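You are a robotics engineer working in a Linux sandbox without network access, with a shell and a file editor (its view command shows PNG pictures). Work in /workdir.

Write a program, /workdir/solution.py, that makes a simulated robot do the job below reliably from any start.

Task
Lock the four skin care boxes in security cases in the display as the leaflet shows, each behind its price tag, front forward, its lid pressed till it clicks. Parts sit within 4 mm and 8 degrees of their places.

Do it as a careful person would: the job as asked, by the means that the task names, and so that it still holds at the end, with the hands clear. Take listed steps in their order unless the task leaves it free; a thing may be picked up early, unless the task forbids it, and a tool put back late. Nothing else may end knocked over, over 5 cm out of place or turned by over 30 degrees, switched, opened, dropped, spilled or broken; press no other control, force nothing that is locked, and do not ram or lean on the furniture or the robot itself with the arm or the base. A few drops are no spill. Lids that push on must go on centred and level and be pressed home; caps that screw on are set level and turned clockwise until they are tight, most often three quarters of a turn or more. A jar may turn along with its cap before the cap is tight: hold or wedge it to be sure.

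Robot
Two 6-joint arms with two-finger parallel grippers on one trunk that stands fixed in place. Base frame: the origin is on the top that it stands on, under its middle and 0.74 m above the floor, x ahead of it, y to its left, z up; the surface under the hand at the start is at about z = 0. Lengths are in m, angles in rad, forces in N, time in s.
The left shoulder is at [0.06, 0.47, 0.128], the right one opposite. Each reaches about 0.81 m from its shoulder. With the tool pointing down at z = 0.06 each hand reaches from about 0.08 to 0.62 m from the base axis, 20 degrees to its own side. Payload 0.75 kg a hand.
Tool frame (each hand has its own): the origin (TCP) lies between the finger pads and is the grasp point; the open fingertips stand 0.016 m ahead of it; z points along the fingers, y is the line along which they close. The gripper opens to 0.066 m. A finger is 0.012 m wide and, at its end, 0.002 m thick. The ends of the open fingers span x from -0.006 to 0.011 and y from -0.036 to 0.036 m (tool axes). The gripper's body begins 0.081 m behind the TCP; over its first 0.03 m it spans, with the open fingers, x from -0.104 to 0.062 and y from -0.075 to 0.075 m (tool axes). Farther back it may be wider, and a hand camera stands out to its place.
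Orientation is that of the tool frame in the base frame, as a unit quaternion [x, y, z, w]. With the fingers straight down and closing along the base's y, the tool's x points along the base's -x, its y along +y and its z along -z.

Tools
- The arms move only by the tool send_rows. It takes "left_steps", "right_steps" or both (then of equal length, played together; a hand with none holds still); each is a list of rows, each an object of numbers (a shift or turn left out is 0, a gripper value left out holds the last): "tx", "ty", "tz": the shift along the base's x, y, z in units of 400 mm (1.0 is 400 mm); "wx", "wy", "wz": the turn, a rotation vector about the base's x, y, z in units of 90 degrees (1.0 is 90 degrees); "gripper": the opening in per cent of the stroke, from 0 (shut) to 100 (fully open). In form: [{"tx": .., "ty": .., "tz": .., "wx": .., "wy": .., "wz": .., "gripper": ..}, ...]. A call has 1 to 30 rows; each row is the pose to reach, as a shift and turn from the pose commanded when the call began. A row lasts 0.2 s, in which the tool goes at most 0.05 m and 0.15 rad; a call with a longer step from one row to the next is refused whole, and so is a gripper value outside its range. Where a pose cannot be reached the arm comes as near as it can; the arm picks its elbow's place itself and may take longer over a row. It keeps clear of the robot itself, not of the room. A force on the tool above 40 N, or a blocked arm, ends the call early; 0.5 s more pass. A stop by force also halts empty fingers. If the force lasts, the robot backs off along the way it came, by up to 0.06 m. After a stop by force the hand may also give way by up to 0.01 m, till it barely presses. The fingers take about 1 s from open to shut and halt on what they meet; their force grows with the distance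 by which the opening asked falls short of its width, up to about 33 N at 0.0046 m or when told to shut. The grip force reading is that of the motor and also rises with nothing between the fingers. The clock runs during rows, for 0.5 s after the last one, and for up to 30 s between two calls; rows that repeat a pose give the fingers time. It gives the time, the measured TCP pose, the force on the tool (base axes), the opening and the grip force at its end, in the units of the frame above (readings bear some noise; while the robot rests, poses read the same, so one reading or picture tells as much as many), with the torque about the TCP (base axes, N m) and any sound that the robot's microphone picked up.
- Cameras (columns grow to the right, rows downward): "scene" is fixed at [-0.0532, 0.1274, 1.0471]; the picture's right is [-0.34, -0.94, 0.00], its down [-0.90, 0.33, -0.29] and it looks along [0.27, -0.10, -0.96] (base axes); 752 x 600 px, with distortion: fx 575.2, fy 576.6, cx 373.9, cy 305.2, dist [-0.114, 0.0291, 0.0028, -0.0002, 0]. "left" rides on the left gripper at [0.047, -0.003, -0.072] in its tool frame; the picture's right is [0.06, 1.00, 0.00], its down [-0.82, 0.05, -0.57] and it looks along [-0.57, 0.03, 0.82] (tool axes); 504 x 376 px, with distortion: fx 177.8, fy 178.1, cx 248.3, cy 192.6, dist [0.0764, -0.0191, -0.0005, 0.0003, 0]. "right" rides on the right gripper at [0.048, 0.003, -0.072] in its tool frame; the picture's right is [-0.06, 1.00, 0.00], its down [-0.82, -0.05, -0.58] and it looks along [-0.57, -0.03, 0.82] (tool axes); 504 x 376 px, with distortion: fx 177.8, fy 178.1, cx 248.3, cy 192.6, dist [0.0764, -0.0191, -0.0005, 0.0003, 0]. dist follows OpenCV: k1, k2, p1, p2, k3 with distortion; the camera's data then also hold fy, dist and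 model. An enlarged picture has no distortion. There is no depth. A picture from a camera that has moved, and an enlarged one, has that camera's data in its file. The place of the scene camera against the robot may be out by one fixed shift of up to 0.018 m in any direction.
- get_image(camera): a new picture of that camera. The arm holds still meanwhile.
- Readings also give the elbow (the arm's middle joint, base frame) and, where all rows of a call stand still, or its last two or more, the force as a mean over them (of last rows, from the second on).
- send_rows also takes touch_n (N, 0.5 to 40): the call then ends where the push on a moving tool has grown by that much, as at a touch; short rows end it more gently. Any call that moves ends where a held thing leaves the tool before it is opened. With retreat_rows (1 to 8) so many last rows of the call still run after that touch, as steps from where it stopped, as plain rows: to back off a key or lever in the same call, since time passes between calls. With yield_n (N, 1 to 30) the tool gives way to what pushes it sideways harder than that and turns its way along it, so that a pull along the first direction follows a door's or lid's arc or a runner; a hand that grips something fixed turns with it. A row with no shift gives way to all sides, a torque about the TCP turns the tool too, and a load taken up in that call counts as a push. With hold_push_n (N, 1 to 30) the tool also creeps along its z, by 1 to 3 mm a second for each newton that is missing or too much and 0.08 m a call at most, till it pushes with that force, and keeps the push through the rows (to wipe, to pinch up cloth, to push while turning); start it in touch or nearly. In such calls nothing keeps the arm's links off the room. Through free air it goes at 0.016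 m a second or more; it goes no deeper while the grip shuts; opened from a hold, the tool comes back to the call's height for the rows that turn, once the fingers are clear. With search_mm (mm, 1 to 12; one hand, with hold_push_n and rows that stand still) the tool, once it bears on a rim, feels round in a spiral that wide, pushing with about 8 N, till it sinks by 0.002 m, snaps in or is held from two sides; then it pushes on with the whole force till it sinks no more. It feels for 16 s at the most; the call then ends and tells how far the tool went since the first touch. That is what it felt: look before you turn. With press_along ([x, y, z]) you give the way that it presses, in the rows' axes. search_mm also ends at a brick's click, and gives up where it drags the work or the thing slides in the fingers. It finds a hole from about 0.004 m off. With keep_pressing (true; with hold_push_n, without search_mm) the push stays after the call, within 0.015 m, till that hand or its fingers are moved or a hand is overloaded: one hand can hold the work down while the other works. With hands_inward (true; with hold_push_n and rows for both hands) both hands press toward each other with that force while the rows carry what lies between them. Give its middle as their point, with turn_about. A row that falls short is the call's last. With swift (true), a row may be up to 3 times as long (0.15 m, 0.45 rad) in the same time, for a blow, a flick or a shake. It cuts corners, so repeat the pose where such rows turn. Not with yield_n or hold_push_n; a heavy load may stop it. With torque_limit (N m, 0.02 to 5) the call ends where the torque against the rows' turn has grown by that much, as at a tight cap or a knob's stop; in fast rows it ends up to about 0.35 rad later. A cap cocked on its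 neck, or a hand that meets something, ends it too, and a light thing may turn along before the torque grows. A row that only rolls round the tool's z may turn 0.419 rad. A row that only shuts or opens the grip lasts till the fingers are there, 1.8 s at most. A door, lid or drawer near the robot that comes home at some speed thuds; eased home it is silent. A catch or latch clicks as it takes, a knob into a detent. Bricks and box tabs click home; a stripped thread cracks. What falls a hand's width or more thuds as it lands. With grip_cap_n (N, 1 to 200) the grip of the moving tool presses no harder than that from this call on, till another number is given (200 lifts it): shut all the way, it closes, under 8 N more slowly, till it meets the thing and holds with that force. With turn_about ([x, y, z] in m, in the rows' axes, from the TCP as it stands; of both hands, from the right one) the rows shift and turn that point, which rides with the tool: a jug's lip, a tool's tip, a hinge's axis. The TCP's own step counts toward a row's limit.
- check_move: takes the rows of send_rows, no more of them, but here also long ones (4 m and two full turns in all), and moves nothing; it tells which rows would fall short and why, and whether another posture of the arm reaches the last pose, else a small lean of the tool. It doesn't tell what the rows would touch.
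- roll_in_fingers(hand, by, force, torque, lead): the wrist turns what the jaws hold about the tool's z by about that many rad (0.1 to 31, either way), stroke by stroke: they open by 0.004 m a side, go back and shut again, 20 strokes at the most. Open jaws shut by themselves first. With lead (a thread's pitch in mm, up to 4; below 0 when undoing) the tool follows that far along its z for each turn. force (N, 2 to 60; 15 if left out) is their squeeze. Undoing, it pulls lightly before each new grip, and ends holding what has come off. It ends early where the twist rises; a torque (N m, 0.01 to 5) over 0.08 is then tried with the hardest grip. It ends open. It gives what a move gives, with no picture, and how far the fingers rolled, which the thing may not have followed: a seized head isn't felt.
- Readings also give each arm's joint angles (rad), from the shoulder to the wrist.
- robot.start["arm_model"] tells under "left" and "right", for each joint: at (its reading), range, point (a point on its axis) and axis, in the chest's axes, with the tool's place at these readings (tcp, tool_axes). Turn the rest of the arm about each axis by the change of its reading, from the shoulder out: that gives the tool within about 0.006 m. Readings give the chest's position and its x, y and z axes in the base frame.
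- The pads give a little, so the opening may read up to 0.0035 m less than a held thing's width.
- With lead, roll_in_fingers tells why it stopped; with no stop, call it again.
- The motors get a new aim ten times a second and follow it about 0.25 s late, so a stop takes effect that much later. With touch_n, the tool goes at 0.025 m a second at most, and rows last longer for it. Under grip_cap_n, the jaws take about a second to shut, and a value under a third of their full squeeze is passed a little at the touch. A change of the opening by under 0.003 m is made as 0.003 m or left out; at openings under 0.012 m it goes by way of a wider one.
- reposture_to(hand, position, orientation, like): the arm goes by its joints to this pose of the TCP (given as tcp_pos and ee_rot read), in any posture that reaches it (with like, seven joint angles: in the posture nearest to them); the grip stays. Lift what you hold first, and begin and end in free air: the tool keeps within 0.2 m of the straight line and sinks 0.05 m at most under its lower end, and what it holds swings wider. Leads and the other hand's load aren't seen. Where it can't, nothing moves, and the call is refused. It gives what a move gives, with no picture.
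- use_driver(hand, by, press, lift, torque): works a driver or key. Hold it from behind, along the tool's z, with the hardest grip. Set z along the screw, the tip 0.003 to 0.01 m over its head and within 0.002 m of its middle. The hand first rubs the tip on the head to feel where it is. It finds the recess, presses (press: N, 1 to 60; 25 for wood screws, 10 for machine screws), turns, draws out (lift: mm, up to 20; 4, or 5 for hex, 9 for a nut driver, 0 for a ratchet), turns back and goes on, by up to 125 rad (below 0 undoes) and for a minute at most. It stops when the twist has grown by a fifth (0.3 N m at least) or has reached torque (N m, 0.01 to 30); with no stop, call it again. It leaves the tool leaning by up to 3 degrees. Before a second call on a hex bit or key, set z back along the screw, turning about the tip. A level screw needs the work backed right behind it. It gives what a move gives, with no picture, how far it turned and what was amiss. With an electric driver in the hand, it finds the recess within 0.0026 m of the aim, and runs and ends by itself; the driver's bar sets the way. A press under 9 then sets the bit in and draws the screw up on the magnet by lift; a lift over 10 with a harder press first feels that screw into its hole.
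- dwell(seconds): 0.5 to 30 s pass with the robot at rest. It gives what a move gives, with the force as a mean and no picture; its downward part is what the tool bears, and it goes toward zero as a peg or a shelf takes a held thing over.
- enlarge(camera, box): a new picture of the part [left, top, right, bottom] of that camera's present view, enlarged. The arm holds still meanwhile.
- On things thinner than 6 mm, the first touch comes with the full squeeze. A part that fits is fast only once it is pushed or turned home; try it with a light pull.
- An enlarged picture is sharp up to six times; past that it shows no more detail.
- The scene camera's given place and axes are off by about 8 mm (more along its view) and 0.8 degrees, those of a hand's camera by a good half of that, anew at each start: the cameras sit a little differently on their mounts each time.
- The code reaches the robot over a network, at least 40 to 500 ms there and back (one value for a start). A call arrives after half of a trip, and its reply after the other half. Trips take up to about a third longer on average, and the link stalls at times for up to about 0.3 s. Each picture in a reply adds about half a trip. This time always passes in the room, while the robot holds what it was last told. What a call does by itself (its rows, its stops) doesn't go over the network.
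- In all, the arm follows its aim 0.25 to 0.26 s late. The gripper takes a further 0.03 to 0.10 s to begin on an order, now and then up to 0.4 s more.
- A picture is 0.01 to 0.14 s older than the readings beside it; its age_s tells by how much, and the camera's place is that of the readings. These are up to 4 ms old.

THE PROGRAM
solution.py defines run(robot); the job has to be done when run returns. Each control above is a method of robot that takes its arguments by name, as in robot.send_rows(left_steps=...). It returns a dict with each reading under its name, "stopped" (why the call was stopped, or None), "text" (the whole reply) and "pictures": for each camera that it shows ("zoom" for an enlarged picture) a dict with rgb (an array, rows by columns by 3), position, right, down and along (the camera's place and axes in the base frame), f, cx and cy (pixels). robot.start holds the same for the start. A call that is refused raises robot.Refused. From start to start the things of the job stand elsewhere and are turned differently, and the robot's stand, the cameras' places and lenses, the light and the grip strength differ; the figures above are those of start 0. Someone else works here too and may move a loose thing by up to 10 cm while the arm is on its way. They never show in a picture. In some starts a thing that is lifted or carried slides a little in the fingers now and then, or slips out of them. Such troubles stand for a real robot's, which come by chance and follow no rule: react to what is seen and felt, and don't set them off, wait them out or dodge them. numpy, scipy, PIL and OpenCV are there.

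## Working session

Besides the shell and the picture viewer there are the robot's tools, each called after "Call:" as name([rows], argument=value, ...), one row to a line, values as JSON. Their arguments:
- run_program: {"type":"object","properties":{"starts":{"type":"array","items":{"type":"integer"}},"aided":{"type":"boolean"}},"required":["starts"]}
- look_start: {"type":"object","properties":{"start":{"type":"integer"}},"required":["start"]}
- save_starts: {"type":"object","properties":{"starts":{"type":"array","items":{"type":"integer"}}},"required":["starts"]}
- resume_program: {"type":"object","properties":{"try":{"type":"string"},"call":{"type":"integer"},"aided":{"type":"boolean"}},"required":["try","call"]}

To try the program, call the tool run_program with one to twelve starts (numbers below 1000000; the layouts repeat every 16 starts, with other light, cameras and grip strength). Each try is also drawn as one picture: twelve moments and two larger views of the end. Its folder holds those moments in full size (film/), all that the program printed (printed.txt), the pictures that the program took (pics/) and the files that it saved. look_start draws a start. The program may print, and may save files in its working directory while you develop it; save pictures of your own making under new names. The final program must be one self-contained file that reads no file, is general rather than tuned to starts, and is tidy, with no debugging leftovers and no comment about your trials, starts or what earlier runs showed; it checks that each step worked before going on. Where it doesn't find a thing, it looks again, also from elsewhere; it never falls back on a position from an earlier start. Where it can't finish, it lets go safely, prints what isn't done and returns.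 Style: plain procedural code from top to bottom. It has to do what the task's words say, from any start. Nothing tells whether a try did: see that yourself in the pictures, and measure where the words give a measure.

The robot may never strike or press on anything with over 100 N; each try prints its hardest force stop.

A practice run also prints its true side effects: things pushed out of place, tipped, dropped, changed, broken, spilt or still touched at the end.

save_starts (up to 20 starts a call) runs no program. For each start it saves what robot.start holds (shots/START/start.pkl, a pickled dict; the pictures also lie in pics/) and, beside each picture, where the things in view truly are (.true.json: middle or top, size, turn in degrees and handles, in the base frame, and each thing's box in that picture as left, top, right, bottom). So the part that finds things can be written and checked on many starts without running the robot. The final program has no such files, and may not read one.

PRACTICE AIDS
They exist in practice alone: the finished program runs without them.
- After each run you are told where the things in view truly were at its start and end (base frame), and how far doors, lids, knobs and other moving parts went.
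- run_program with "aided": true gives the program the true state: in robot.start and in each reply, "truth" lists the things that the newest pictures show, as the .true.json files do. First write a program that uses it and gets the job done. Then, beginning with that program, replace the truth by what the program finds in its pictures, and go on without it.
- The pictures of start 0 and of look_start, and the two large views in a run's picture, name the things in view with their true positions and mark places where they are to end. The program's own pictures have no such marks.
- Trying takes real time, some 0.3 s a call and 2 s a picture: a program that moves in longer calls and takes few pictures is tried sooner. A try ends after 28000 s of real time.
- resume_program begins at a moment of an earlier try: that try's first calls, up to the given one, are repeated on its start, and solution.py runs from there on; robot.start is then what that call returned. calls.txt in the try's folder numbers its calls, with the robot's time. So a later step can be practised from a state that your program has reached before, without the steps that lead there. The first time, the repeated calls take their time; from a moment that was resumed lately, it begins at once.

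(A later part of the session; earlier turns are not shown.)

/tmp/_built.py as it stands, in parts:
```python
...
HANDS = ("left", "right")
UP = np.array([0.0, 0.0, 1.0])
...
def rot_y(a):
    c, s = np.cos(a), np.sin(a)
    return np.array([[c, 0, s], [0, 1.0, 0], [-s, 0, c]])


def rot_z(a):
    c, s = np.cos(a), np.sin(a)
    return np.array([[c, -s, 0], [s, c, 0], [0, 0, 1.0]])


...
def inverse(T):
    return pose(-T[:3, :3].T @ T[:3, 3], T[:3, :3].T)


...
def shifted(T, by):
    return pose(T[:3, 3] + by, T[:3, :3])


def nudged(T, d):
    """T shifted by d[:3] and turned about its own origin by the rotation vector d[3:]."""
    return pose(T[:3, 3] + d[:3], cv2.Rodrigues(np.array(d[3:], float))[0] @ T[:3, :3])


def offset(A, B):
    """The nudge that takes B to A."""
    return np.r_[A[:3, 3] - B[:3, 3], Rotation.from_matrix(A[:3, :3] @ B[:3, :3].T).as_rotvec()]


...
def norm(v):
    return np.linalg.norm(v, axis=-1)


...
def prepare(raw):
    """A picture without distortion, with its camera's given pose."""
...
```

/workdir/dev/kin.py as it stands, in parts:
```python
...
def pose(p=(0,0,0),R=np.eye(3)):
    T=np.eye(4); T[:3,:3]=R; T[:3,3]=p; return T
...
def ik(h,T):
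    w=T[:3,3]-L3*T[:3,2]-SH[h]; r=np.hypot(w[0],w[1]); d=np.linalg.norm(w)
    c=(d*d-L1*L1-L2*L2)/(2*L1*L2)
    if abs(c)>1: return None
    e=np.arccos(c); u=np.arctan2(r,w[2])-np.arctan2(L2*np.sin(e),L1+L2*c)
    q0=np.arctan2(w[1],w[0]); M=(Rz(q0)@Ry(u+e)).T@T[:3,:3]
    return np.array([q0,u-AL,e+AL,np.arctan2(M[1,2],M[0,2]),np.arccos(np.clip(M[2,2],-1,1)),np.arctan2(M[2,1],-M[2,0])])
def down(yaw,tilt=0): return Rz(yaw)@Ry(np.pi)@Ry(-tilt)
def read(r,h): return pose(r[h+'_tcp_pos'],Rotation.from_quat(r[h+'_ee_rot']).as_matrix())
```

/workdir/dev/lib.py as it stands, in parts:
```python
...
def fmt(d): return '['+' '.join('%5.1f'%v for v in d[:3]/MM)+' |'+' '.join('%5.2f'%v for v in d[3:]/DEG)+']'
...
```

```bash
cd /workdir/dev; cat > h3.py <<'E'
from lib import *
import kin
for run in ('005_start0','005_start10'):
    L=pickle.load(open(f'/workdir/runs/{run}/log.pkl','rb'))
    st=L['start']; h='left'
    M0=inverse(kin.read(st,h))@prepare(st['pictures'][h])['given']; print(M0[:3,3]*1000)
    am=st['arm_model'][h]; print('model tcp - read',(np.array(am['tcp'])+st['chest position']-st[h+'_tcp_pos'])*1000)
    for e in L['log']:
        if e['kind']=='pic' and e['cam']==h:
            G=prepare(e['p'])['given']; Tr=kin.read(e['r'],h); qr=kin.ik(h,Tr); qg=kin.ik(h,G@inverse(M0)); qc=kin.ik(h,e['cmd'][h]); a=np.array(e['r'][h+'_joint angles'])[[0,1,3,4,5,6]]*[-1,1,1,-1,1,-1]
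            print('%6s'%e['tag'],fmt(offset(G@inverse(M0),Tr)),'cam-read',((qg-qr)*1000).round(1),'joint-read',((a-qr)*1000).round(1),'cmd-cam',((qc-qg)*1000).round(0))
E
python3 h3.py | head -26
```

```text
[ 45.925  -2.076 -71.858]
model tcp - read [ 0.2 -0.1  0. ]
       [  0.3   2.5  -1.2 |-0.23  0.20  0.07] cam-read [ 5.9 -6.9 13.7 -5.1 -8.9  6. ] joint-read [ 1.   0.1 -1.2  0.7 -0.   2.4] cmd-cam [-8.  7. -9.  4.  2. -4.]
  j0 1 [ -0.1   2.3   0.1 | 0.08 -0.00 -0.02] cam-read [ 1.9 -6.   7.8  0.6 -0.6  2.1] joint-read [-0.4  2.1 -4.   1.   3.2 -0.5] cmd-cam [ -8.   3. -11.   3.   2.  -6.]
 j0 -1 [  0.7   2.3   0.1 |-0.17  0.20  0.10] cam-read [ 6.2 -6.4  8.4 -4.6 -3.3  5.8] joint-read [ 0.4  0.6 -1.9  0.9  1.5  0.3] cmd-cam [ -2.   2. -11.   5.   3.  -9.]
  j1 1 [  1.0   2.5   0.3 |-0.19  0.24  0.09] cam-read [ 7.6 -6.7  8.4 -5.2 -2.9  7.7] joint-read [ 0.6  1.3 -1.2 -0.4  0.8  2.2] cmd-cam [ -6. -32. -12.   5.   6. -11.]
 j1 -1 [  0.3   2.8  -1.6 | 0.19  0.34  0.01] cam-read [ 5.7 -2.6  9.1 -4.1 -0.9  6.7] joint-read [ 0.8  0.  -0.1  0.7 -0.4  0.4] cmd-cam [ -6.   2. -12.   5.   2.  -8.]
  j2 1 [  0.3   2.4   0.1 |-0.11  0.23  0.08] cam-read [ 5.5 -6.3  8.5 -4.5 -2.2  5.4] joint-read [ 0.8  0.4 -2.   0.5  2.3 -0.4] cmd-cam [ -5.   1. -23.   3.   2.  -8.]
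 j2 -1 [  0.0   2.5  -0.0 |-0.07  0.31 -0.01] cam-read [ 5.5 -6.2  8.7 -5.7 -1.3  7.4] joint-read [ 0.9  0.8 -1.1 -0.6  0.2  3.4] cmd-cam [ -5.  -0.  -9.   5.   3. -10.]
  j3 1 [ -0.1   1.8  -0.1 |-0.15  0.35  0.21] cam-read [ 5.2 -4.9  7.1 -6.9 -1.9  3.4] joint-read [-0.   1.7 -3.3 -1.4  0.9 -0.1] cmd-cam [-6. -1. -9. -2.  3. -7.]
 j3 -1 [  0.8   2.2   0.2 |-0.05  0.08  0.05] cam-read [ 5.  -5.5  7.  -1.6 -1.6  4.6] joint-read [-0.1  2.8 -3.5  1.9  1.6 -0.9] cmd-cam [-6. -1. -9.  8. -2. -7.]
  j4 1 [  0.7   1.9   0.2 |-0.26  0.09  0.14] cam-read [ 5.4 -6.6  8.4 -3.5 -5.1  3.9] joint-read [-0.5  1.5 -2.9  1.7  1.7 -2. ] cmd-cam [ -6.  -1. -10.   3.  -2.  -8.]
 j4 -1 [  0.2   2.6   0.0 |-0.05  0.18  0.15] cam-read [ 5.  -6.8  9.3 -3.3 -2.   3.3] joint-read [-0.3  0.7 -0.6  0.8  0.1 -2.2] cmd-cam [ -6.  -2. -11.   4.   4.  -7.]
  j5 1 [  0.3   2.1   0.3 |-0.05  0.29  0.28] cam-read [ 5.5 -5.   6.  -5.1  0.4  2.1] joint-read [ 0.5  4.  -4.9 -1.1  4.4 -0.8] cmd-cam [ -6.  -2. -12.   4.   4.  -5.]
 j5 -1 [  0.6   2.0   0.1 |-0.16  0.14  0.10] cam-read [ 5.2 -5.9  7.7 -3.5 -3.4  4.4] joint-read [ 0.1  2.1 -1.4  0.3  1.  -1. ] cmd-cam [ -6.  -3. -12.   4.   4.  -2.]
       [  0.1   0.7  -0.1 |-0.27 -0.02  0.15] cam-read [ 1.6 -4.1  6.  -0.6 -6.2 -2.4] joint-read [ 0.7  3.1 -3.1 -0.2  1.5  0.5] cmd-cam [ -4. -29.  -2.   5.  -3.  -8.]
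       [  0.4  -0.6  -0.0 | 0.04 -0.09  0.30] cam-read [-1.   2.1 -2.8  1.8  0.4 -6.8] joint-read [-0.2  0.8 -0.5 -0.6 -0.1  1.6] cmd-cam [  3.  -4. -11.  -2.   5.  -3.]
       [ -0.3   0.7   0.1 |-0.23  0.03 -0.04] cam-read [ 0.9 -5.4  7.6 -2.  -5.7  1.7] joint-read [ 1.1  0.8 -1.  -0.4  0.3  2.1] cmd-cam [ -3.  -3. -16.   2.   1.   8.]
       [  1.6   2.7   0.1 | 0.12  0.20 -0.03] cam-read [ 7.1 -4.2  5.8 -2.3  1.6  8.5] joint-read [ 0.2  1.7 -4.   1.3  1.5 -0.5] cmd-cam [-10. -32.  -1.   1.  -6.   0.]
       [  1.6  -0.5  -0.4 | 0.06 -0.25  0.12] cam-read [ 1.4  4.  -4.1  4.1  0.1 -1.6] joint-read [-0.2 -0.6 -0.6 -0.6 -0.1  0.5] cmd-cam [-4. -9. -9. -3.  5. -6.]
       [  0.6   0.2  -0.6 |-0.35 -0.15 -0.25] cam-read [  1.8  -3.9   7.8   1.5 -12.    1.4] joint-read [-0.2  1.9 -0.8 -0.9 -0.   0.9] cmd-cam [  4. -33.  -1.  -0.   1.   5.]
       [ -0.1   2.7   0.4 |-0.05  0.37 -0.03] cam-read [ 5.9 -7.4  8.  -6.4  0.8  8.1] joint-read [ 0.8  1.6 -1.5  0.   2.2  1.6] cmd-cam [ -8. -24. -10.  -1.   9.  -3.]
       [  0.2   1.8  -0.6 |-0.36  0.06  0.00] cam-read [ 6.6 -7.1 10.5 -7.9 -7.1 10. ] joint-read [ 0.5  1.2 -1.6  0.2 -1.   1.5] cmd-cam [ -3. -23.  -6.   2.  -2.  -4.]
[ 46.683  -4.233 -71.565]
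model tcp - read [ 0.1 -0.1  0. ]
       [  2.1  -0.4  -0.6 |-0.02 -0.01  0.04] cam-read [ 4.4  4.3 -3.9  0.  -0.8  3.7] joint-read [ 0.7  1.2 -0.6  0.2 -0.2  1. ] cmd-cam [ -6.  -7.  13.  -2. -12.   1.]
```

```bash
cd /workdir; cat > src/30_arm.py <<'E'

# ---------------------------------------------------------------- arm geometry

SHOULDER = {"left": np.array([0.06, 0.47, 0.128]), "right": np.array([0.06, -0.47, 0.128])}
UPPER_ARM, ELBOW_OFFSET, FOREARM, HAND_LENGTH = np.hypot(0.3, 0.06), np.arctan2(0.06, 0.3), 0.3, 0.1997
JOINT_LOW = np.array([-2.9, -1.7, 0.3, -1.6, 0.15, -3.02])
JOINT_HIGH = np.array([2.9, 1.2, 3.05, 1.6, 2.18, 3.02])
STROKE = 0.066


def links(hand, q):
    """Elbow, wrist, tool pose and joint axes at these joint angles."""
    waist = rot_z(q[0])
    fore = waist @ rot_y(q[1] + q[2])
    rolled = fore @ rot_z(q[3])
    R = rolled @ rot_y(q[4]) @ rot_z(q[5])
    elbow = SHOULDER[hand] + UPPER_ARM * (waist @ rot_y(q[1] + ELBOW_OFFSET))[:, 2]
    wrist = elbow + FOREARM * fore[:, 2]
    axes = np.array([UP, waist[:, 1], waist[:, 1], fore[:, 2], rolled[:, 1], R[:, 2]])
    return elbow, wrist, pose(wrist + HAND_LENGTH * R[:, 2], R), axes


def tool_pose(hand, q):
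    return links(hand, q)[2]


def joint_angles(hand, T):
    """Joint angles for a tool pose; beyond reach, those of the stretched arm."""
    w = T[:3, 3] - HAND_LENGTH * T[:3, 2] - SHOULDER[hand]
    c = np.clip((w @ w - UPPER_ARM ** 2 - FOREARM ** 2) / (2 * UPPER_ARM * FOREARM), -1, 1)
    bend, swing = np.arccos(c), np.arctan2(w[1], w[0])
    lean = np.arctan2(np.hypot(w[0], w[1]), w[2]) - np.arctan2(FOREARM * np.sin(bend), UPPER_ARM + FOREARM * c)
    M = (rot_z(swing) @ rot_y(lean + bend)).T @ T[:3, :3]
    return np.array([swing, lean - ELBOW_OFFSET, bend + ELBOW_OFFSET, np.arctan2(M[1, 2], M[0, 2]),
                     np.arccos(np.clip(M[2, 2], -1, 1)), np.arctan2(M[2, 1], -M[2, 0])])


def joint_room(q):
    """The least distance of any joint from its limit."""
    return min((q - JOINT_LOW).min(), (JOINT_HIGH - q).min())


def jacobian(hand, q):
    elbow, wrist, T, axes = links(hand, q)
    pivots = np.array([SHOULDER[hand], SHOULDER[hand], elbow, wrist, wrist, wrist])
    return np.c_[np.cross(axes, T[:3, 3] - pivots), axes].T


def lever(arm_vector):
    """How a nudge of a frame moves a frame that is fixed to it at this distance."""
    A = np.eye(6)
    A[:3, 3:] = np.cross(arm_vector, np.eye(3))
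    return A

E
cat > src/35_motion.py <<'E'

# ---------------------------------------------------------------- moving by the readings

LAG_UP = np.array([4.0, -2.0, 3.0, 6.0, 6.0, 6.0]) / 1000
LAG_DOWN = np.array([-4.0, -35.0, -15.0, -6.0, -7.0, -5.0]) / 1000


def reading(job, hand):
    return pose(job["reply"][hand + "_tcp_pos"], Rotation.from_quat(job["reply"][hand + "_ee_rot"]).as_matrix())


def reposture(job, hand, T):
    """Go to a pose in free air; the pose commanded is then known exactly."""
    job["reply"] = job["robot"].reposture_to(hand=hand, position=T[:3, 3].tolist(),
                                             orientation=Rotation.from_matrix(T[:3, :3]).as_quat().tolist())
    job[hand].update(command=T, synced=True)


def rows_to(start, poses):
    steps = [offset(T, start) / np.repeat([0.4, np.pi / 2], 3) for T in poses]
    return [dict(zip(("tx", "ty", "tz", "wx", "wy", "wz"), step.tolist())) for step in steps]


def send(job, hand, commands, opening=None, **options):
    """Play commanded poses, with more rows between those that lie too far apart.  False after a stop."""
    arm = job[hand]
    poses = []
    for T in commands:
        last = poses[-1] if poses else arm["command"]
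        d = offset(T, last)
        n = int(max(norm(d[:3]) / 0.049, norm(d[3:]) / 0.148)) + 1
        poses += [nudged(last, d * (i + 1) / n) for i in range(n)]
    while poses:
        batch = list(itertools.takewhile(lambda T: norm(offset(T, arm["command"])[3:]) < 2.9, poses[:30]))
        rows = rows_to(arm["command"], batch)
        if opening is not None:
            for row in rows:
                row["gripper"] = float(np.clip(100 * opening / STROKE, 0, 100))
        job["reply"] = job["robot"].send_rows(**{hand + "_steps": rows}, **options)
        arm["command"], poses = batch[-1], poses[len(batch):]
        if job["reply"]["stopped"]:
            arm.update(command=reading(job, hand), synced=False)
            return False
    return True


def lag_scale(hand, q):
    """The shoulder's friction grows with the load of the outstretched arm."""
    return np.array([1, max(norm((links(hand, q)[1] - SHOULDER[hand])[:2]), 0.12) / 0.43, 1, 1, 1, 1])


def follow(job, hand, path, **options):
    """Take the joints along a path, each commanded ahead by its friction lag, and learn that lag anew."""
    arm = job[hand]
    first = last = joint_angles(hand, reading(job, hand))
    ahead = (joint_angles(hand, arm["command"]) - first) / lag_scale(hand, first)
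    way, commands = np.zeros(6), []
    for q in path:
        going = np.abs(q - last) > 0.0012
        way = np.where(going, np.sign(q - last), way)
        last = np.where(going, q, last)
        lag = np.where(way > 0, arm["lag_up"], np.where(way < 0, arm["lag_down"], ahead))
        commands.append(tool_pose(hand, np.clip(q + lag * lag_scale(hand, q), JOINT_LOW - 0.1, JOINT_HIGH + 0.015)))
    if not send(job, hand, commands + commands[-1:], **options):
        return False
    now = joint_angles(hand, reading(job, hand))
    behind = (joint_angles(hand, arm["command"]) - now) / lag_scale(hand, now)
    if arm["synced"] and np.abs(now - path[-1]).max() < 0.02 and not arm["touching"]:
        arm["lag_up"] += 0.5 * (way > 0) * np.clip(behind - arm["lag_up"], -0.006, 0.006)
        arm["lag_down"] += 0.5 * (way < 0) * np.clip(behind - arm["lag_down"], -0.006, 0.006)
    return True


def timed(hand, corners, speed):
    """Joint angles, one set a row, along a line of joint angles; it starts and ends slowly."""
    poses = [tool_pose(hand, q) for q in corners]
    steps = [offset(b, a) for a, b in zip(poses, poses[1:])]
    marks = np.r_[0, np.cumsum([max(norm(d[:3]) / (0.2 * speed), norm(d[3:]) / 0.13, 1e-6) for d in steps])]
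    pace = np.ones(int(marks[-1] + 1.9))
    pace[0] *= 0.7
    pace[-1] *= 0.35
    at = np.cumsum(pace) / pace.sum() * marks[-1]
    return np.array([np.interp(at, marks, column) for column in np.transpose(corners)]).T

E
cat > solution.py <<'E'
import sys; sys.path.insert(0,'/workdir/dev')
from lib import *
import kin
def run(robot):
    job=dict(robot=robot,reply=robot.start); rng=np.random.default_rng(0); log=[]
    for h in HANDS: job[h]=dict(lag_up=LAG_UP.copy(),lag_down=LAG_DOWN.copy(),touching=False)
    def go(h,T,speed=0.17,**kw):
        q0=joint_angles(h,reading(job,h)); q1=joint_angles(h,T)
        follow(job,h,timed(h,np.linspace(q0,q1,12),speed),**kw)
        log.append((h,job[h]['command'],job['reply']))
        return offset(reading(job,h),T)
    for h,sg in(('left',1),('right',-1)):
        reposture(job,h,pose([0.2,0.55*sg,0.25],kin.down(0.5*sg)))
    pics=[]
    for h,sg in(('left',1),('right',-1)):
        go(h,pose([0.3,0.56*sg,0.13],kin.down(0*sg)))
        for w in(0.066,0.05,0.034,0.0):
            send(job,h,[job[h]['command']],opening=w); pics.append((h,job['reply'],robot.get_image(camera=h)['pictures'][h]))
        print(job['reply']['text'][:400])
        go(h,pose([0.3,0.5*sg,0.22],kin.down(0*sg)))
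    h='left'
    for k in range(3):
        T=pose([0.215,0.12-0.05*k,0.17],kin.down(-np.pi/2))
        print('far',fmt(go(h,T)))
        for dz in(0.02,0.015,0.01):
            T=nudged(T,np.r_[rng.normal(0,0.002,2),-dz,rng.normal(0,0.01,3)]); print(' down',fmt(go(h,T,0.06)))
        for i in range(3):
            T=nudged(T,np.r_[rng.normal(0,0.0012,2),0,rng.normal(0,0.005,3)]); print(' side',fmt(go(h,T,0.06)))
        print(job[h]['lag_up']*1000,job[h]['lag_down']*1000)
        go(h,shifted(T,UP*0.05))
    T=pose([0.13,0.06,0.05],kin.down(-np.pi/2)); go(h,shifted(T,UP*0.1)); go(h,T); T=shifted(T,-UP*0.035); go(h,T,0.05)
    C=job[h]['command']
    for d in(0.01,0.02,0.03,0.04,0.05):
        ok=send(job,h,[shifted(C,-UP*(d-0.005)),shifted(C,-UP*d),shifted(C,-UP*d)]); log.append((h,job[h]['command'],job['reply']))
        print(d,ok,fmt(offset(reading(job,h),T)),job['reply'][h+'_force'],job['reply'][h+'_moment'],job['reply']['stopped'])
        if not ok: break
    go(h,shifted(T,UP*0.1))
    pickle.dump((pics,log),open('log.pkl','wb'))
E
```

```text
(no output)
```

Call:
run_program(starts=[0,1], aided=true)

```text
start 0: the program ran to its end; ended at 85 s after 52 calls; force stops 1, the hardest at 50 N; side effects: none; picture: runs/006_start0/film.png
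truly, at the start (base frame, m): tall security case middle [0.379, 0.322, 0.043], turned -42.0 degrees; serum box middle [0.135, -0.181, 0.049], turned -103.0 degrees; wide security case middle [0.374, 0.198, 0.025], turned -44.0 degrees; night cream box middle [0.425, -0.262, 0.031], turned -73.0 degrees; wide security case middle [0.389, -0.042, 0.025], turned -119.0 degrees; day cream box middle [0.337, 0.099, 0.031], turned 111.0 degrees; tall security case middle [0.242, -0.235, 0.043], turned -109.0 degrees; sun fluid box middle [0.276, 0.419, 0.049], turned 160.0 degrees; tall lock lid middle [0.068, 0.194, 0.017], turned -19.0 degrees; wide lock lid middle [0.203, 0.341, 0.017], turned -88.0 degrees; wide lock lid middle [0.069, -0.291, 0.017], turned -51.0 degrees; tall lock lid middle [0.27, -0.435, 0.017], turned -136.0 degrees; security case leaflet middle [0.576, 0.099, 0.133], turned -89.0 degrees
truly, at the end (base frame, m): tall security case middle [0.379, 0.322, 0.043], turned -42.0 degrees; serum box middle [0.135, -0.181, 0.049], turned -103.0 degrees; wide security case middle [0.374, 0.198, 0.025], turned -44.0 degrees; night cream box middle [0.425, -0.262, 0.031], turned -73.0 degrees; wide security case middle [0.389, -0.042, 0.025], turned -119.0 degrees; day cream box middle [0.337, 0.099, 0.031], turned 111.0 degrees; tall security case middle [0.242, -0.235, 0.043], turned -109.0 degrees; sun fluid box middle [0.276, 0.419, 0.049], turned 160.0 degrees; tall lock lid middle [0.068, 0.194, 0.017], turned -19.0 degrees; wide lock lid middle [0.203, 0.341, 0.017], turned -88.0 degrees; wide lock lid middle [0.069, -0.291, 0.017], turned -51.0 degrees; tall lock lid middle [0.27, -0.435, 0.017], turned -136.0 degrees; shelf divider middle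 [0.285, -0.85, 0.037], turned -90.0 degrees; shelf divider middle [0.285, -0.892, 0.037], turned -90.0 degrees; security case leaflet middle [0.576, 0.099, 0.133], turned -89.0 degrees
clock: 15.2
left_tcp_pos: [0.3008, 0.5593, 0.1279]
left_ee_rot: [0.004, 1.0, 0.0, -0.001]
left_force: [-2.3, -0.9, 0.1]
left_mean force: [-1.21, 0.28, -0.04]
left_moment: [0.03, -0.11, -0.01]
left_width: 0.0
left_grip_force: 26.0
left_joint angles: [-0.354, -0.274, 0.0, 2.204, 0.0, 1.213, -0.365]
left_elbow: [0.038, 0.462, 0.4331]
right_tcp_pos: [0.2012, -0.5506, 0.247]
right_ee_rot: [0.247, 0.969
clock: 28.3
left_tcp_pos: [0.3001, 0.4995, 0.2234]
left_ee_rot: [-0.002, 1.0, 0.0, 0.003]
left_force: [0.5, -0.7, -1.7]
left_mean force: [0.65, 0.01, -1.3]
left_moment: [0.03, -0.08, 0.03]
left_width: 0.0
left_grip_force: 25.4
left_joint angles: [-0.122, -0.389, 0.0, 1.977, 0.0, 1.55, -0.12]
left_elbow: [0.0019, 0.4628, 0.4281]
right_tcp_pos: [0.2994, -0.5603, 0.1272]
right_ee_rot: [-0.005, 1.0, -
far [  0.2  -1.2   1.1 |-0.32 -0.16 -0.00]
 down [  0.3   0.7  -0.5 | 0.20 -0.14 -0.18]
 down [  0.9   0.6  -0.3 | 0.22 -0.31 -0.11]
 down [ -0.1   0.1  -1.3 | 0.02  0.24 -0.04]
 side [  0.2   0.8   0.7 | 0.19  0.04 -0.18]
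 side [ -0.4   0.4  -1.2 |-0.11  0.11  0.21]
 side [  0.3   0.5   0.7 |-0.01 -0.08 -0.02]
[ 2.728 -2.185 -0.293  0.172  4.36   1.004] [ -3.083 -35.459 -14.133  -2.665  -1.166  -2.983]
far [ -0.6   0.2   0.2 | 0.00  0.16  0.16]
 down [ -1.2  -0.9  -0.1 | 0.17  0.10  0.04]
 down [  0.2  -0.1   0.3 |-0.07 -0.19 -0.01]
 down [  0.4  -0.7  -0.8 | 0.12  0.02 -0.00]
 side [ -1.1   0.9  -1.4 | 0.37 -0.00 -0.23]
 side [  0.4   0.1   0.8 |-0.04  0.04  0.31]
 side [  0.1   0.6  -0.5 | 0.16 -0.01  0.01]
[ 3.809 -4.888  3.276 -0.466  2.788  3.098] [ -1.658 -37.241 -14.787  -4.618  -3.297  -1.378]
far [ -0.4   0.1   0.2 |-0.24  0.08  0.08]
 down [  0.5   0.5  -1.5 | 0.22  0.04 -0.03]
 down [ -1.6  -0.2  -2.7 |-0.05  0.18 -0.21]
 down [ -0.0   0.2  -1.1 |-0.14  0.02  0.03]
 side [  0.7  -0.4   0.5 |-0.17  0.08  0.11]
 side [  0.2   0.4   0.0 | 0.19  0.15  0.14]
 side [ -0.0   0.9  -0.4 | 0.30 -0.12 -0.19]
[ 3.809 -3.636 -2.063  1.21   6.134  2.441] [ -3.574 -37.838 -17.809  -3.016   0.156  -4.39 ]
0.01 True [  0.5  -0.2   1.8 |-0.65 -0.00 -0.32] [-2.7, 8.3, 29.8] [0.4, 0.04, -0.05] None
0.02 False [ -0.3  -0.1   2.1 |-0.73  0.08 -0.32] [-0.4, 0.5, 0.5] [-0.02, 0.01, 0.03] stopped in row 3 (left hand): the force on the tool passed its limit at 50 N (the readings are from after the stop); the commanded pose is now the measured one

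start 1: the program ran to its end; ended at 61 s after 52 calls; force stops 1, the hardest at 49 N; side effects: none; picture: runs/006_start1/film.png
truly, at the start (base frame, m): tall security case middle [0.339, 0.383, 0.043], turned 133.0 degrees; serum box middle [0.115, -0.245, 0.049], turned -80.0 degrees; wide security case middle [0.407, 0.199, 0.025], turned -114.0 degrees; night cream box middle [0.299, -0.35, 0.031], turned -92.0 degrees; wide security case middle [0.328, -0.074, 0.025], turned -75.0 degrees; day cream box middle [0.33, 0.059, 0.031], turned -172.0 degrees; tall security case middle [0.223, -0.211, 0.043], turned -120.0 degrees; sun fluid box middle [0.395, 0.309, 0.049], turned -42.0 degrees; tall lock lid middle [0.302, 0.136, 0.017], turned -81.0 degrees; wide lock lid middle [0.117, 0.225, 0.017], turned -99.0 degrees; wide lock lid middle [0.077, -0.326, 0.017], turned -71.0 degrees; tall lock lid middle [0.279, -0.44, 0.017], turned 43.0 degrees; security case leaflet middle [0.537, -0.127, 0.133], turned -71.0 degrees; shelf divider middle [0.285, -0.85, 0.037], turned -90.0 degrees
truly, at the end (base frame, m): tall security case middle [0.339, 0.383, 0.043], turned 133.0 degrees; serum box middle [0.115, -0.245, 0.049], turned -80.0 degrees; night cream box middle [0.299, -0.35, 0.031], turned -92.0 degrees; day cream box middle [0.33, 0.059, 0.031], turned -172.0 degrees; tall security case middle [0.223, -0.211, 0.043], turned -120.0 degrees; sun fluid box middle [0.395, 0.309, 0.049], turned -42.0 degrees; tall lock lid middle [0.302, 0.136, 0.017], turned -81.0 degrees; wide lock lid middle [0.117, 0.225, 0.017], turned -99.0 degrees; wide lock lid middle [0.077, -0.326, 0.017], turned -71.0 degrees; tall lock lid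 middle [0.279, -0.44, 0.017], turned 43.0 degrees; shelf divider middle [0.285, -0.85, 0.037], turned -90.0 degrees; shelf divider middle [0.285, -0.892, 0.037], turned -90.0 degrees; security case leaflet middle [0.537, -0.127, 0.133], turned -71.0 degrees
clock: 9.7
left_tcp_pos: [0.3009, 0.5598, 0.1275]
left_ee_rot: [0.004, 1.0, -0.001, 0.0]
left_force: [0.0, -0.1, 2.2]
left_mean force: [0.57, 0.26, 1.55]
left_moment: [-0.07, 0.09, 0.0]
left_width: 0.0
left_grip_force: 23.4
left_joint angles: [-0.358, -0.274, 0.0, 2.204, 0.002, 1.213, -0.367]
left_elbow: [0.0379, 0.462, 0.433]
right_tcp_pos: [0.2014, -0.5506, 0.2474]
right_ee_rot: [0.246, 0.969, 0
clock: 17.9
left_tcp_pos: [0.3003, 0.5001, 0.2207]
left_ee_rot: [0.003, 1.0, 0.004, 0.001]
left_force: [1.5, 1.1, -1.4]
left_mean force: [1.16, 0.51, -2.01]
left_moment: [-0.05, -0.1, -0.03]
left_width: 0.0
left_grip_force: 23.5
left_joint angles: [-0.119, -0.387, 0.0, 1.984, -0.005, 1.543, -0.124]
left_elbow: [0.0021, 0.463, 0.4281]
right_tcp_pos: [0.2996, -0.5585, 0.1299]
right_ee_rot: [-0.004, 
far [  0.6   0.0   1.2 |-0.32  0.32 -0.16]
 down [  0.2   0.4  -0.5 |-0.29  0.02  0.15]
 down [ -0.3  -0.2  -1.0 |-0.26 -0.14 -0.11]
 down [  0.6   0.3  -0.8 | 0.26  0.16  0.28]
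 side [ -1.2  -0.2  -0.6 | 0.35  0.04 -0.02]
 side [  0.1   0.4   1.0 |-0.35  0.03 -0.12]
 side [  0.6  -0.0   0.5 |-0.17 -0.08 -0.18]
[ 1.841 -0.175 -0.614  4.026  7.372  1.32 ] [ -2.173 -38.961 -15.693  -1.952  -2.208  -4.366]
far [  0.7   0.8  -0.5 | 0.08 -0.08 -0.16]
 down [  0.1  -0.3   0.5 | 0.09  0.01  0.04]
 down [ -0.3   0.6  -0.3 | 0.09  0.13  0.15]
 down [  0.3   0.3  -0.7 | 0.12  0.02 -0.00]
 side [ -0.7  -0.2   0.5 | 0.04 -0.01 -0.22]
 side [ -0.0   0.5  -0.2 |-0.04 -0.12  0.15]
 side [  0.0   0.1   0.3 | 0.16 -0.01 -0.15]
[ 2.623 -0.479  0.417  3.369  6.561  2.084] [ -1.904 -39.11  -18.218  -3.23   -4.883  -3.831]
far [  1.1  -1.1  -1.1 | 0.08  0.24  0.16]
 down [  1.1  -0.8   0.5 |-0.02 -0.04 -0.03]
 down [ -1.2  -0.6  -1.2 |-0.13  0.10 -0.05]
 down [  0.5  -0.3   0.6 |-0.30 -0.14  0.19]
 side [  0.2  -0.3   0.0 |-0.00 -0.09  0.10]
 side [  0.0   0.2   0.1 | 0.10  0.23  0.15]
 side [ -0.5  -0.2   0.2 | 0.06 -0.53 -0.04]
[ 2.623 -4.151  0.219  3.25   4.017  2.566] [ -2.183 -41.569 -12.02   -2.047  -3.181  -0.968]
0.01 True [ -0.4  -0.5   1.9 |-0.49 -0.16 -0.16] [-1.6, 9.0, 29.4] [0.67, 0.06, 0.01] None
0.02 False [  1.8  -0.2   2.2 |-0.65 -0.49 -0.16] [-0.6, 0.9, -0.3] [-0.13, -0.07, 0.0] stopped in row 3 (left hand): the force on the tool passed its limit at 49 N (the readings are from after the stop); the commanded pose is now the measured one
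```

```bash
cd /workdir; cat runs/006_start0/printed.txt | grep -v "^right\|^left\|^clock"; grep -v "^right\|^left\|^clock" runs/006_start1/printed.txt
```

```text
far [  0.2  -1.2   1.1 |-0.32 -0.16 -0.00]
 down [  0.3   0.7  -0.5 | 0.20 -0.14 -0.18]
 down [  0.9   0.6  -0.3 | 0.22 -0.31 -0.11]
 down [ -0.1   0.1  -1.3 | 0.02  0.24 -0.04]
 side [  0.2   0.8   0.7 | 0.19  0.04 -0.18]
 side [ -0.4   0.4  -1.2 |-0.11  0.11  0.21]
 side [  0.3   0.5   0.7 |-0.01 -0.08 -0.02]
[ 2.728 -2.185 -0.293  0.172  4.36   1.004] [ -3.083 -35.459 -14.133  -2.665  -1.166  -2.983]
far [ -0.6   0.2   0.2 | 0.00  0.16  0.16]
 down [ -1.2  -0.9  -0.1 | 0.17  0.10  0.04]
 down [  0.2  -0.1   0.3 |-0.07 -0.19 -0.01]
 down [  0.4  -0.7  -0.8 | 0.12  0.02 -0.00]
 side [ -1.1   0.9  -1.4 | 0.37 -0.00 -0.23]
 side [  0.4   0.1   0.8 |-0.04  0.04  0.31]
 side [  0.1   0.6  -0.5 | 0.16 -0.01  0.01]
[ 3.809 -4.888  3.276 -0.466  2.788  3.098] [ -1.658 -37.241 -14.787  -4.618  -3.297  -1.378]
far [ -0.4   0.1   0.2 |-0.24  0.08  0.08]
 down [  0.5   0.5  -1.5 | 0.22  0.04 -0.03]
 down [ -1.6  -0.2  -2.7 |-0.05  0.18 -0.21]
 down [ -0.0   0.2  -1.1 |-0.14  0.02  0.03]
 side [  0.7  -0.4   0.5 |-0.17  0.08  0.11]
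 side [  0.2   0.4   0.0 | 0.19  0.15  0.14]
 side [ -0.0   0.9  -0.4 | 0.30 -0.12 -0.19]
[ 3.809 -3.636 -2.063  1.21   6.134  2.441] [ -3.574 -37.838 -17.809  -3.016   0.156  -4.39 ]
0.01 True [  0.5  -0.2   1.8 |-0.65 -0.00 -0.32] [-2.7, 8.3, 29.8] [0.4, 0.04, -0.05] None
0.02 False [ -0.3  -0.1   2.1 |-0.73  0.08 -0.32] [-0.4, 0.5, 0.5] [-0.02, 0.01, 0.03] stopped in row 3 (left hand): the force on the tool passed its limit at 50 N (the readings are from after the stop); the commanded pose is now the measured one
far [  0.6   0.0   1.2 |-0.32  0.32 -0.16]
 down [  0.2   0.4  -0.5 |-0.29  0.02  0.15]
 down [ -0.3  -0.2  -1.0 |-0.26 -0.14 -0.11]
 down [  0.6   0.3  -0.8 | 0.26  0.16  0.28]
 side [ -1.2  -0.2  -0.6 | 0.35  0.04 -0.02]
 side [  0.1   0.4   1.0 |-0.35  0.03 -0.12]
 side [  0.6  -0.0   0.5 |-0.17 -0.08 -0.18]
[ 1.841 -0.175 -0.614  4.026  7.372  1.32 ] [ -2.173 -38.961 -15.693  -1.952  -2.208  -4.366]
far [  0.7   0.8  -0.5 | 0.08 -0.08 -0.16]
 down [  0.1  -0.3   0.5 | 0.09  0.01  0.04]
 down [ -0.3   0.6  -0.3 | 0.09  0.13  0.15]
 down [  0.3   0.3  -0.7 | 0.12  0.02 -0.00]
 side [ -0.7  -0.2   0.5 | 0.04 -0.01 -0.22]
 side [ -0.0   0.5  -0.2 |-0.04 -0.12  0.15]
 side [  0.0   0.1   0.3 | 0.16 -0.01 -0.15]
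[ 2.623 -0.479  0.417  3.369  6.561  2.084] [ -1.904 -39.11  -18.218  -3.23   -4.883  -3.831]
far [  1.1  -1.1  -1.1 | 0.08  0.24  0.16]
 down [  1.1  -0.8   0.5 |-0.02 -0.04 -0.03]
 down [ -1.2  -0.6  -1.2 |-0.13  0.10 -0.05]
 down [  0.5  -0.3   0.6 |-0.30 -0.14  0.19]
 side [  0.2  -0.3   0.0 |-0.00 -0.09  0.10]
 side [  0.0   0.2   0.1 | 0.10  0.23  0.15]
 side [ -0.5  -0.2   0.2 | 0.06 -0.53 -0.04]
[ 2.623 -4.151  0.219  3.25   4.017  2.566] [ -2.183 -41.569 -12.02   -2.047  -3.181  -0.968]
0.01 True [ -0.4  -0.5   1.9 |-0.49 -0.16 -0.16] [-1.6, 9.0, 29.4] [0.67, 0.06, 0.01] None
0.02 False [  1.8  -0.2   2.2 |-0.65 -0.49 -0.16] [-0.6, 0.9, -0.3] [-0.13, -0.07, 0.0] stopped in row 3 (left hand): the force on the tool passed its limit at 49 N (the readings are from after the stop); the commanded pose is now the measured one
```

```bash
cd /workdir; ls; ls src dev runs; wc -l src/*.py dev/*.py; cat src/00_head.py src/10_models.py
```

```text
dev
pics
runs
shots
solution.py
src
start0
view
dev:
__pycache__
cat.py
g1.py
g2.py
h1.py
h2.py
h3.py
kin.py
lib.py
mont.py
rig.py
tr.py

runs:
002_start1
003_start1
004_start1
005_start0
005_start10
006_start0
006_start1

src:
00_head.py
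10_models.py
20_vision.py
30_arm.py
35_motion.py
   81 src/00_head.py
   93 src/10_models.py
  207 src/20_vision.py
   54 src/30_arm.py
   84 src/35_motion.py
   13 dev/cat.py
   28 dev/g1.py
   47 dev/g2.py
   28 dev/h1.py
   42 dev/h2.py
   11 dev/h3.py
   24 dev/kin.py
   35 dev/lib.py
   12 dev/mont.py
   37 dev/rig.py
    7 dev/tr.py
  803 total
"""Lock four skin care boxes in security cases in a display.

Order of work, as on the leaflet: cases into the pockets, boxes into the cases, lids pressed on.
Places come from fitting edge models of the parts to the pictures.  The scene camera finds
the parts; the hand camera then measures the hand, the held part and its place before every grip
and every insertion.
"""
import itertools

import cv2
import numpy as np
from scipy.spatial.transform import Rotation

MM = 0.001
DEG = np.pi / 180
HANDS = ("left", "right")
UP = np.array([0.0, 0.0, 1.0])


class Trouble(Exception):
    """A step did not work."""


# ---------------------------------------------------------------- poses

def rot_x(a):
    c, s = np.cos(a), np.sin(a)
    return np.array([[1.0, 0, 0], [0, c, -s], [0, s, c]])


def rot_y(a):
    c, s = np.cos(a), np.sin(a)
    return np.array([[c, 0, s], [0, 1.0, 0], [-s, 0, c]])


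def rot_z(a):
    c, s = np.cos(a), np.sin(a)
    return np.array([[c, -s, 0], [s, c, 0], [0, 0, 1.0]])


def pose(p=(0, 0, 0), R=np.eye(3)):
    T = np.eye(4)
    T[:3, :3] = R
    T[:3, 3] = p
    return T


def inverse(T):
    return pose(-T[:3, :3].T @ T[:3, 3], T[:3, :3].T)


def place(T, points):
    return np.asarray(points) @ T[:3, :3].T + T[:3, 3]


def shifted(T, by):
    return pose(T[:3, 3] + by, T[:3, :3])


def nudged(T, d):
    """T shifted by d[:3] and turned about its own origin by the rotation vector d[3:]."""
    return pose(T[:3, 3] + d[:3], cv2.Rodrigues(np.array(d[3:], float))[0] @ T[:3, :3])


def offset(A, B):
    """The nudge that takes B to A."""
    return np.r_[A[:3, 3] - B[:3, 3], Rotation.from_matrix(A[:3, :3] @ B[:3, :3].T).as_rotvec()]


def spread(shift_mm, turn_deg):
    """Covariance of a nudge from its standard deviations."""
    return np.diag(np.r_[np.ones(3) * shift_mm * MM, np.ones(3) * turn_deg * DEG] ** 2)


def norm(v):
    return np.linalg.norm(v, axis=-1)


def unit(v):
    return v / (norm(v)[..., None] + 1e-12)


# ---------------------------------------------------------------- shapes of the things
# A thing's frame lies in the middle of its bounding box, z up, its front towards -y.

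SIZE = {name: np.array(size) * MM for name, size in {
    "tall case": (42, 42, 86), "wide case": (64, 48, 50),
    "tall lid": (48, 48, 34), "wide lid": (70, 54, 34),
    "serum": (34, 34, 98), "night cream": (56, 40, 62),
    "day cream": (56, 40, 62), "sun fluid": (34, 34, 98),
    "display": (305, 80.2, 26)}.items()}
BOXES = ("serum", "night cream", "day cream", "sun fluid")
DIM = dict(L=305, W=80.2, H=26, railt=3.75, railh=27.3, p1=44.15, p2=117.4, mouth=4.25, disc=11, cap=3, floor=3, rim=0.2, tabl=14, tabw=24.8, tabh=2, py=0)

# Weights on red, green and blue under which a material stands out from what lies round it.
LIGHT = np.array([0.33, 0.34, 0.33])
CLEAR = np.array([-0.9, 0.0, 1.5])
RIM = np.array([-0.35, 0.2, 1.0])
GREEN = np.array([-0.3, 1.0, -0.7])
TINT = {"serum": np.array([-0.1, -0.9, 0.8]), "night cream": np.array([0.5, -0.9, -0.1]),
        "day cream": np.array([-1.0, 0.3, 0.4]), "sun fluid": np.array([0.8, -0.3, -0.8])}


def edge(a, b, inward, normal, other, outline, crease=(0, 0, 0), width=0.0):
    """An edge of the face with this normal; other is the normal of the face beyond it.

    outline and crease weigh the colours where that other face is turned away and where it is seen.
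    With a width, it is a thin line and not a step.
    """
    return np.r_[a, b, inward, normal, other, outline, crease, width]


def block_edges(middle, size, colour):
    edges = []
    for i, j in itertools.permutations(range(3), 2):
        ei, ej, ek = np.eye(3)[[i, j, 3 - i - j]]
        for si, sj in itertools.product((-1, 1), repeat=2):
            m = middle + (si * ei + sj * ej) * size / 2
            edges.append(edge(m - ek * size / 2, m + ek * size / 2, -sj * ej, si * ei, sj * ej, colour, LIGHT))
    return edges


def outline_edges(corners, colour, normal=UP, width=0.0):
    middle = np.mean(corners, axis=0)
    return [edge(a, b, unit(middle - (a + b) / 2), normal, -normal, colour, width=width)
            for a, b in zip(corners, np.roll(corners, 1, axis=0))]


def rectangle(x, y, z, half_x, half_y):
    return np.array([[x + i * half_x, y + j * half_y, z] for i, j in ((-1, -1), (1, -1), (1, 1), (-1, 1))])


def circle(x, y, z, radius, n):
    a = np.arange(n) * 2 * np.pi / n
    radius = radius / np.cos(np.pi / n)
    return np.c_[x + radius * np.cos(a), y + radius * np.sin(a), np.full(n, z)]


def build_shape(kind):
    """Edge samples and opaque blocks (middle, size) of one kind of thing."""
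    size = SIZE[kind]
    top = size[2] / 2
    D = {k: v * MM for k, v in DIM.items()}
    if kind in BOXES:
        blocks = [(np.zeros(3), size)]
        edges = block_edges(*blocks[0], TINT[kind])
    elif kind.endswith("lid"):
        blocks = [(-UP * D['cap'] / 2, size - UP * D['cap'])]
        edges = block_edges(*blocks[0], -LIGHT) + outline_edges(circle(0, 0, top, D['disc'], 20), LIGHT)
    elif kind.endswith("case"):
        blocks = [(UP * (D['floor'] / 2 - top), np.r_[size[:2], D['floor']])]
        edges = block_edges(*blocks[0], CLEAR)
        edges += outline_edges(rectangle(0, 0, top, *(size[:2] / 2 - D['rim'])), RIM, width=1.3 * MM)
    else:
        body = np.array([D['L'], D['W'], D['H']])
        blocks = [(UP * (D['H'] / 2 - top), body), (np.array([0, -D['W'] / 2 - D['railt'] / 2, D['railh'] / 2 - top]), np.array([D['L'], D['railt'], D['railh']]))]
        edges = block_edges(*blocks[0], -LIGHT) + block_edges(*blocks[1], GREEN)
        for x, case in ((-D['p2'], "tall case"), (-D['p1'], "wide case"), (D['p1'], "wide case"), (D['p2'], "tall case")):
            edges += outline_edges(rectangle(x, D['py'], D['H'] - top, *(SIZE[case][:2] / 2 + D['mouth'])), -LIGHT)
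        for side in (-1, 1):
            edges += block_edges(np.array([side * (D['L'] + D['tabl']) / 2, 0, D['tabh'] / 2 - top]), np.array([D['tabl'], 2 * D['tabw'], D['tabh']]), -LIGHT)
    edges = np.array(edges)
    length = norm(edges[:, 3:6] - edges[:, :3])
    count = np.maximum(1, (length - 2 * MM) // (4 * MM)).astype(int) if 'COUNT' not in globals() or kind not in COUNT else COUNT[kind]
    number = np.repeat(np.arange(len(edges)), count)
    e = edges[number]
    share = np.concatenate([(np.arange(n) + 1.0) / (n + 1) for n in count])[:, None]
    return dict(point=e[:, :3] + share * (e[:, 3:6] - e[:, :3]), along=unit(e[:, 3:6] - e[:, :3]),
                inward=e[:, 6:9], normal=e[:, 9:12], other=e[:, 12:15], outline=e[:, 15:18],
                crease=e[:, 18:21], width=e[:, 21], number=number, blocks=blocks, count=count)


SHAPE = {kind: build_shape(kind) for kind in SIZE}
```

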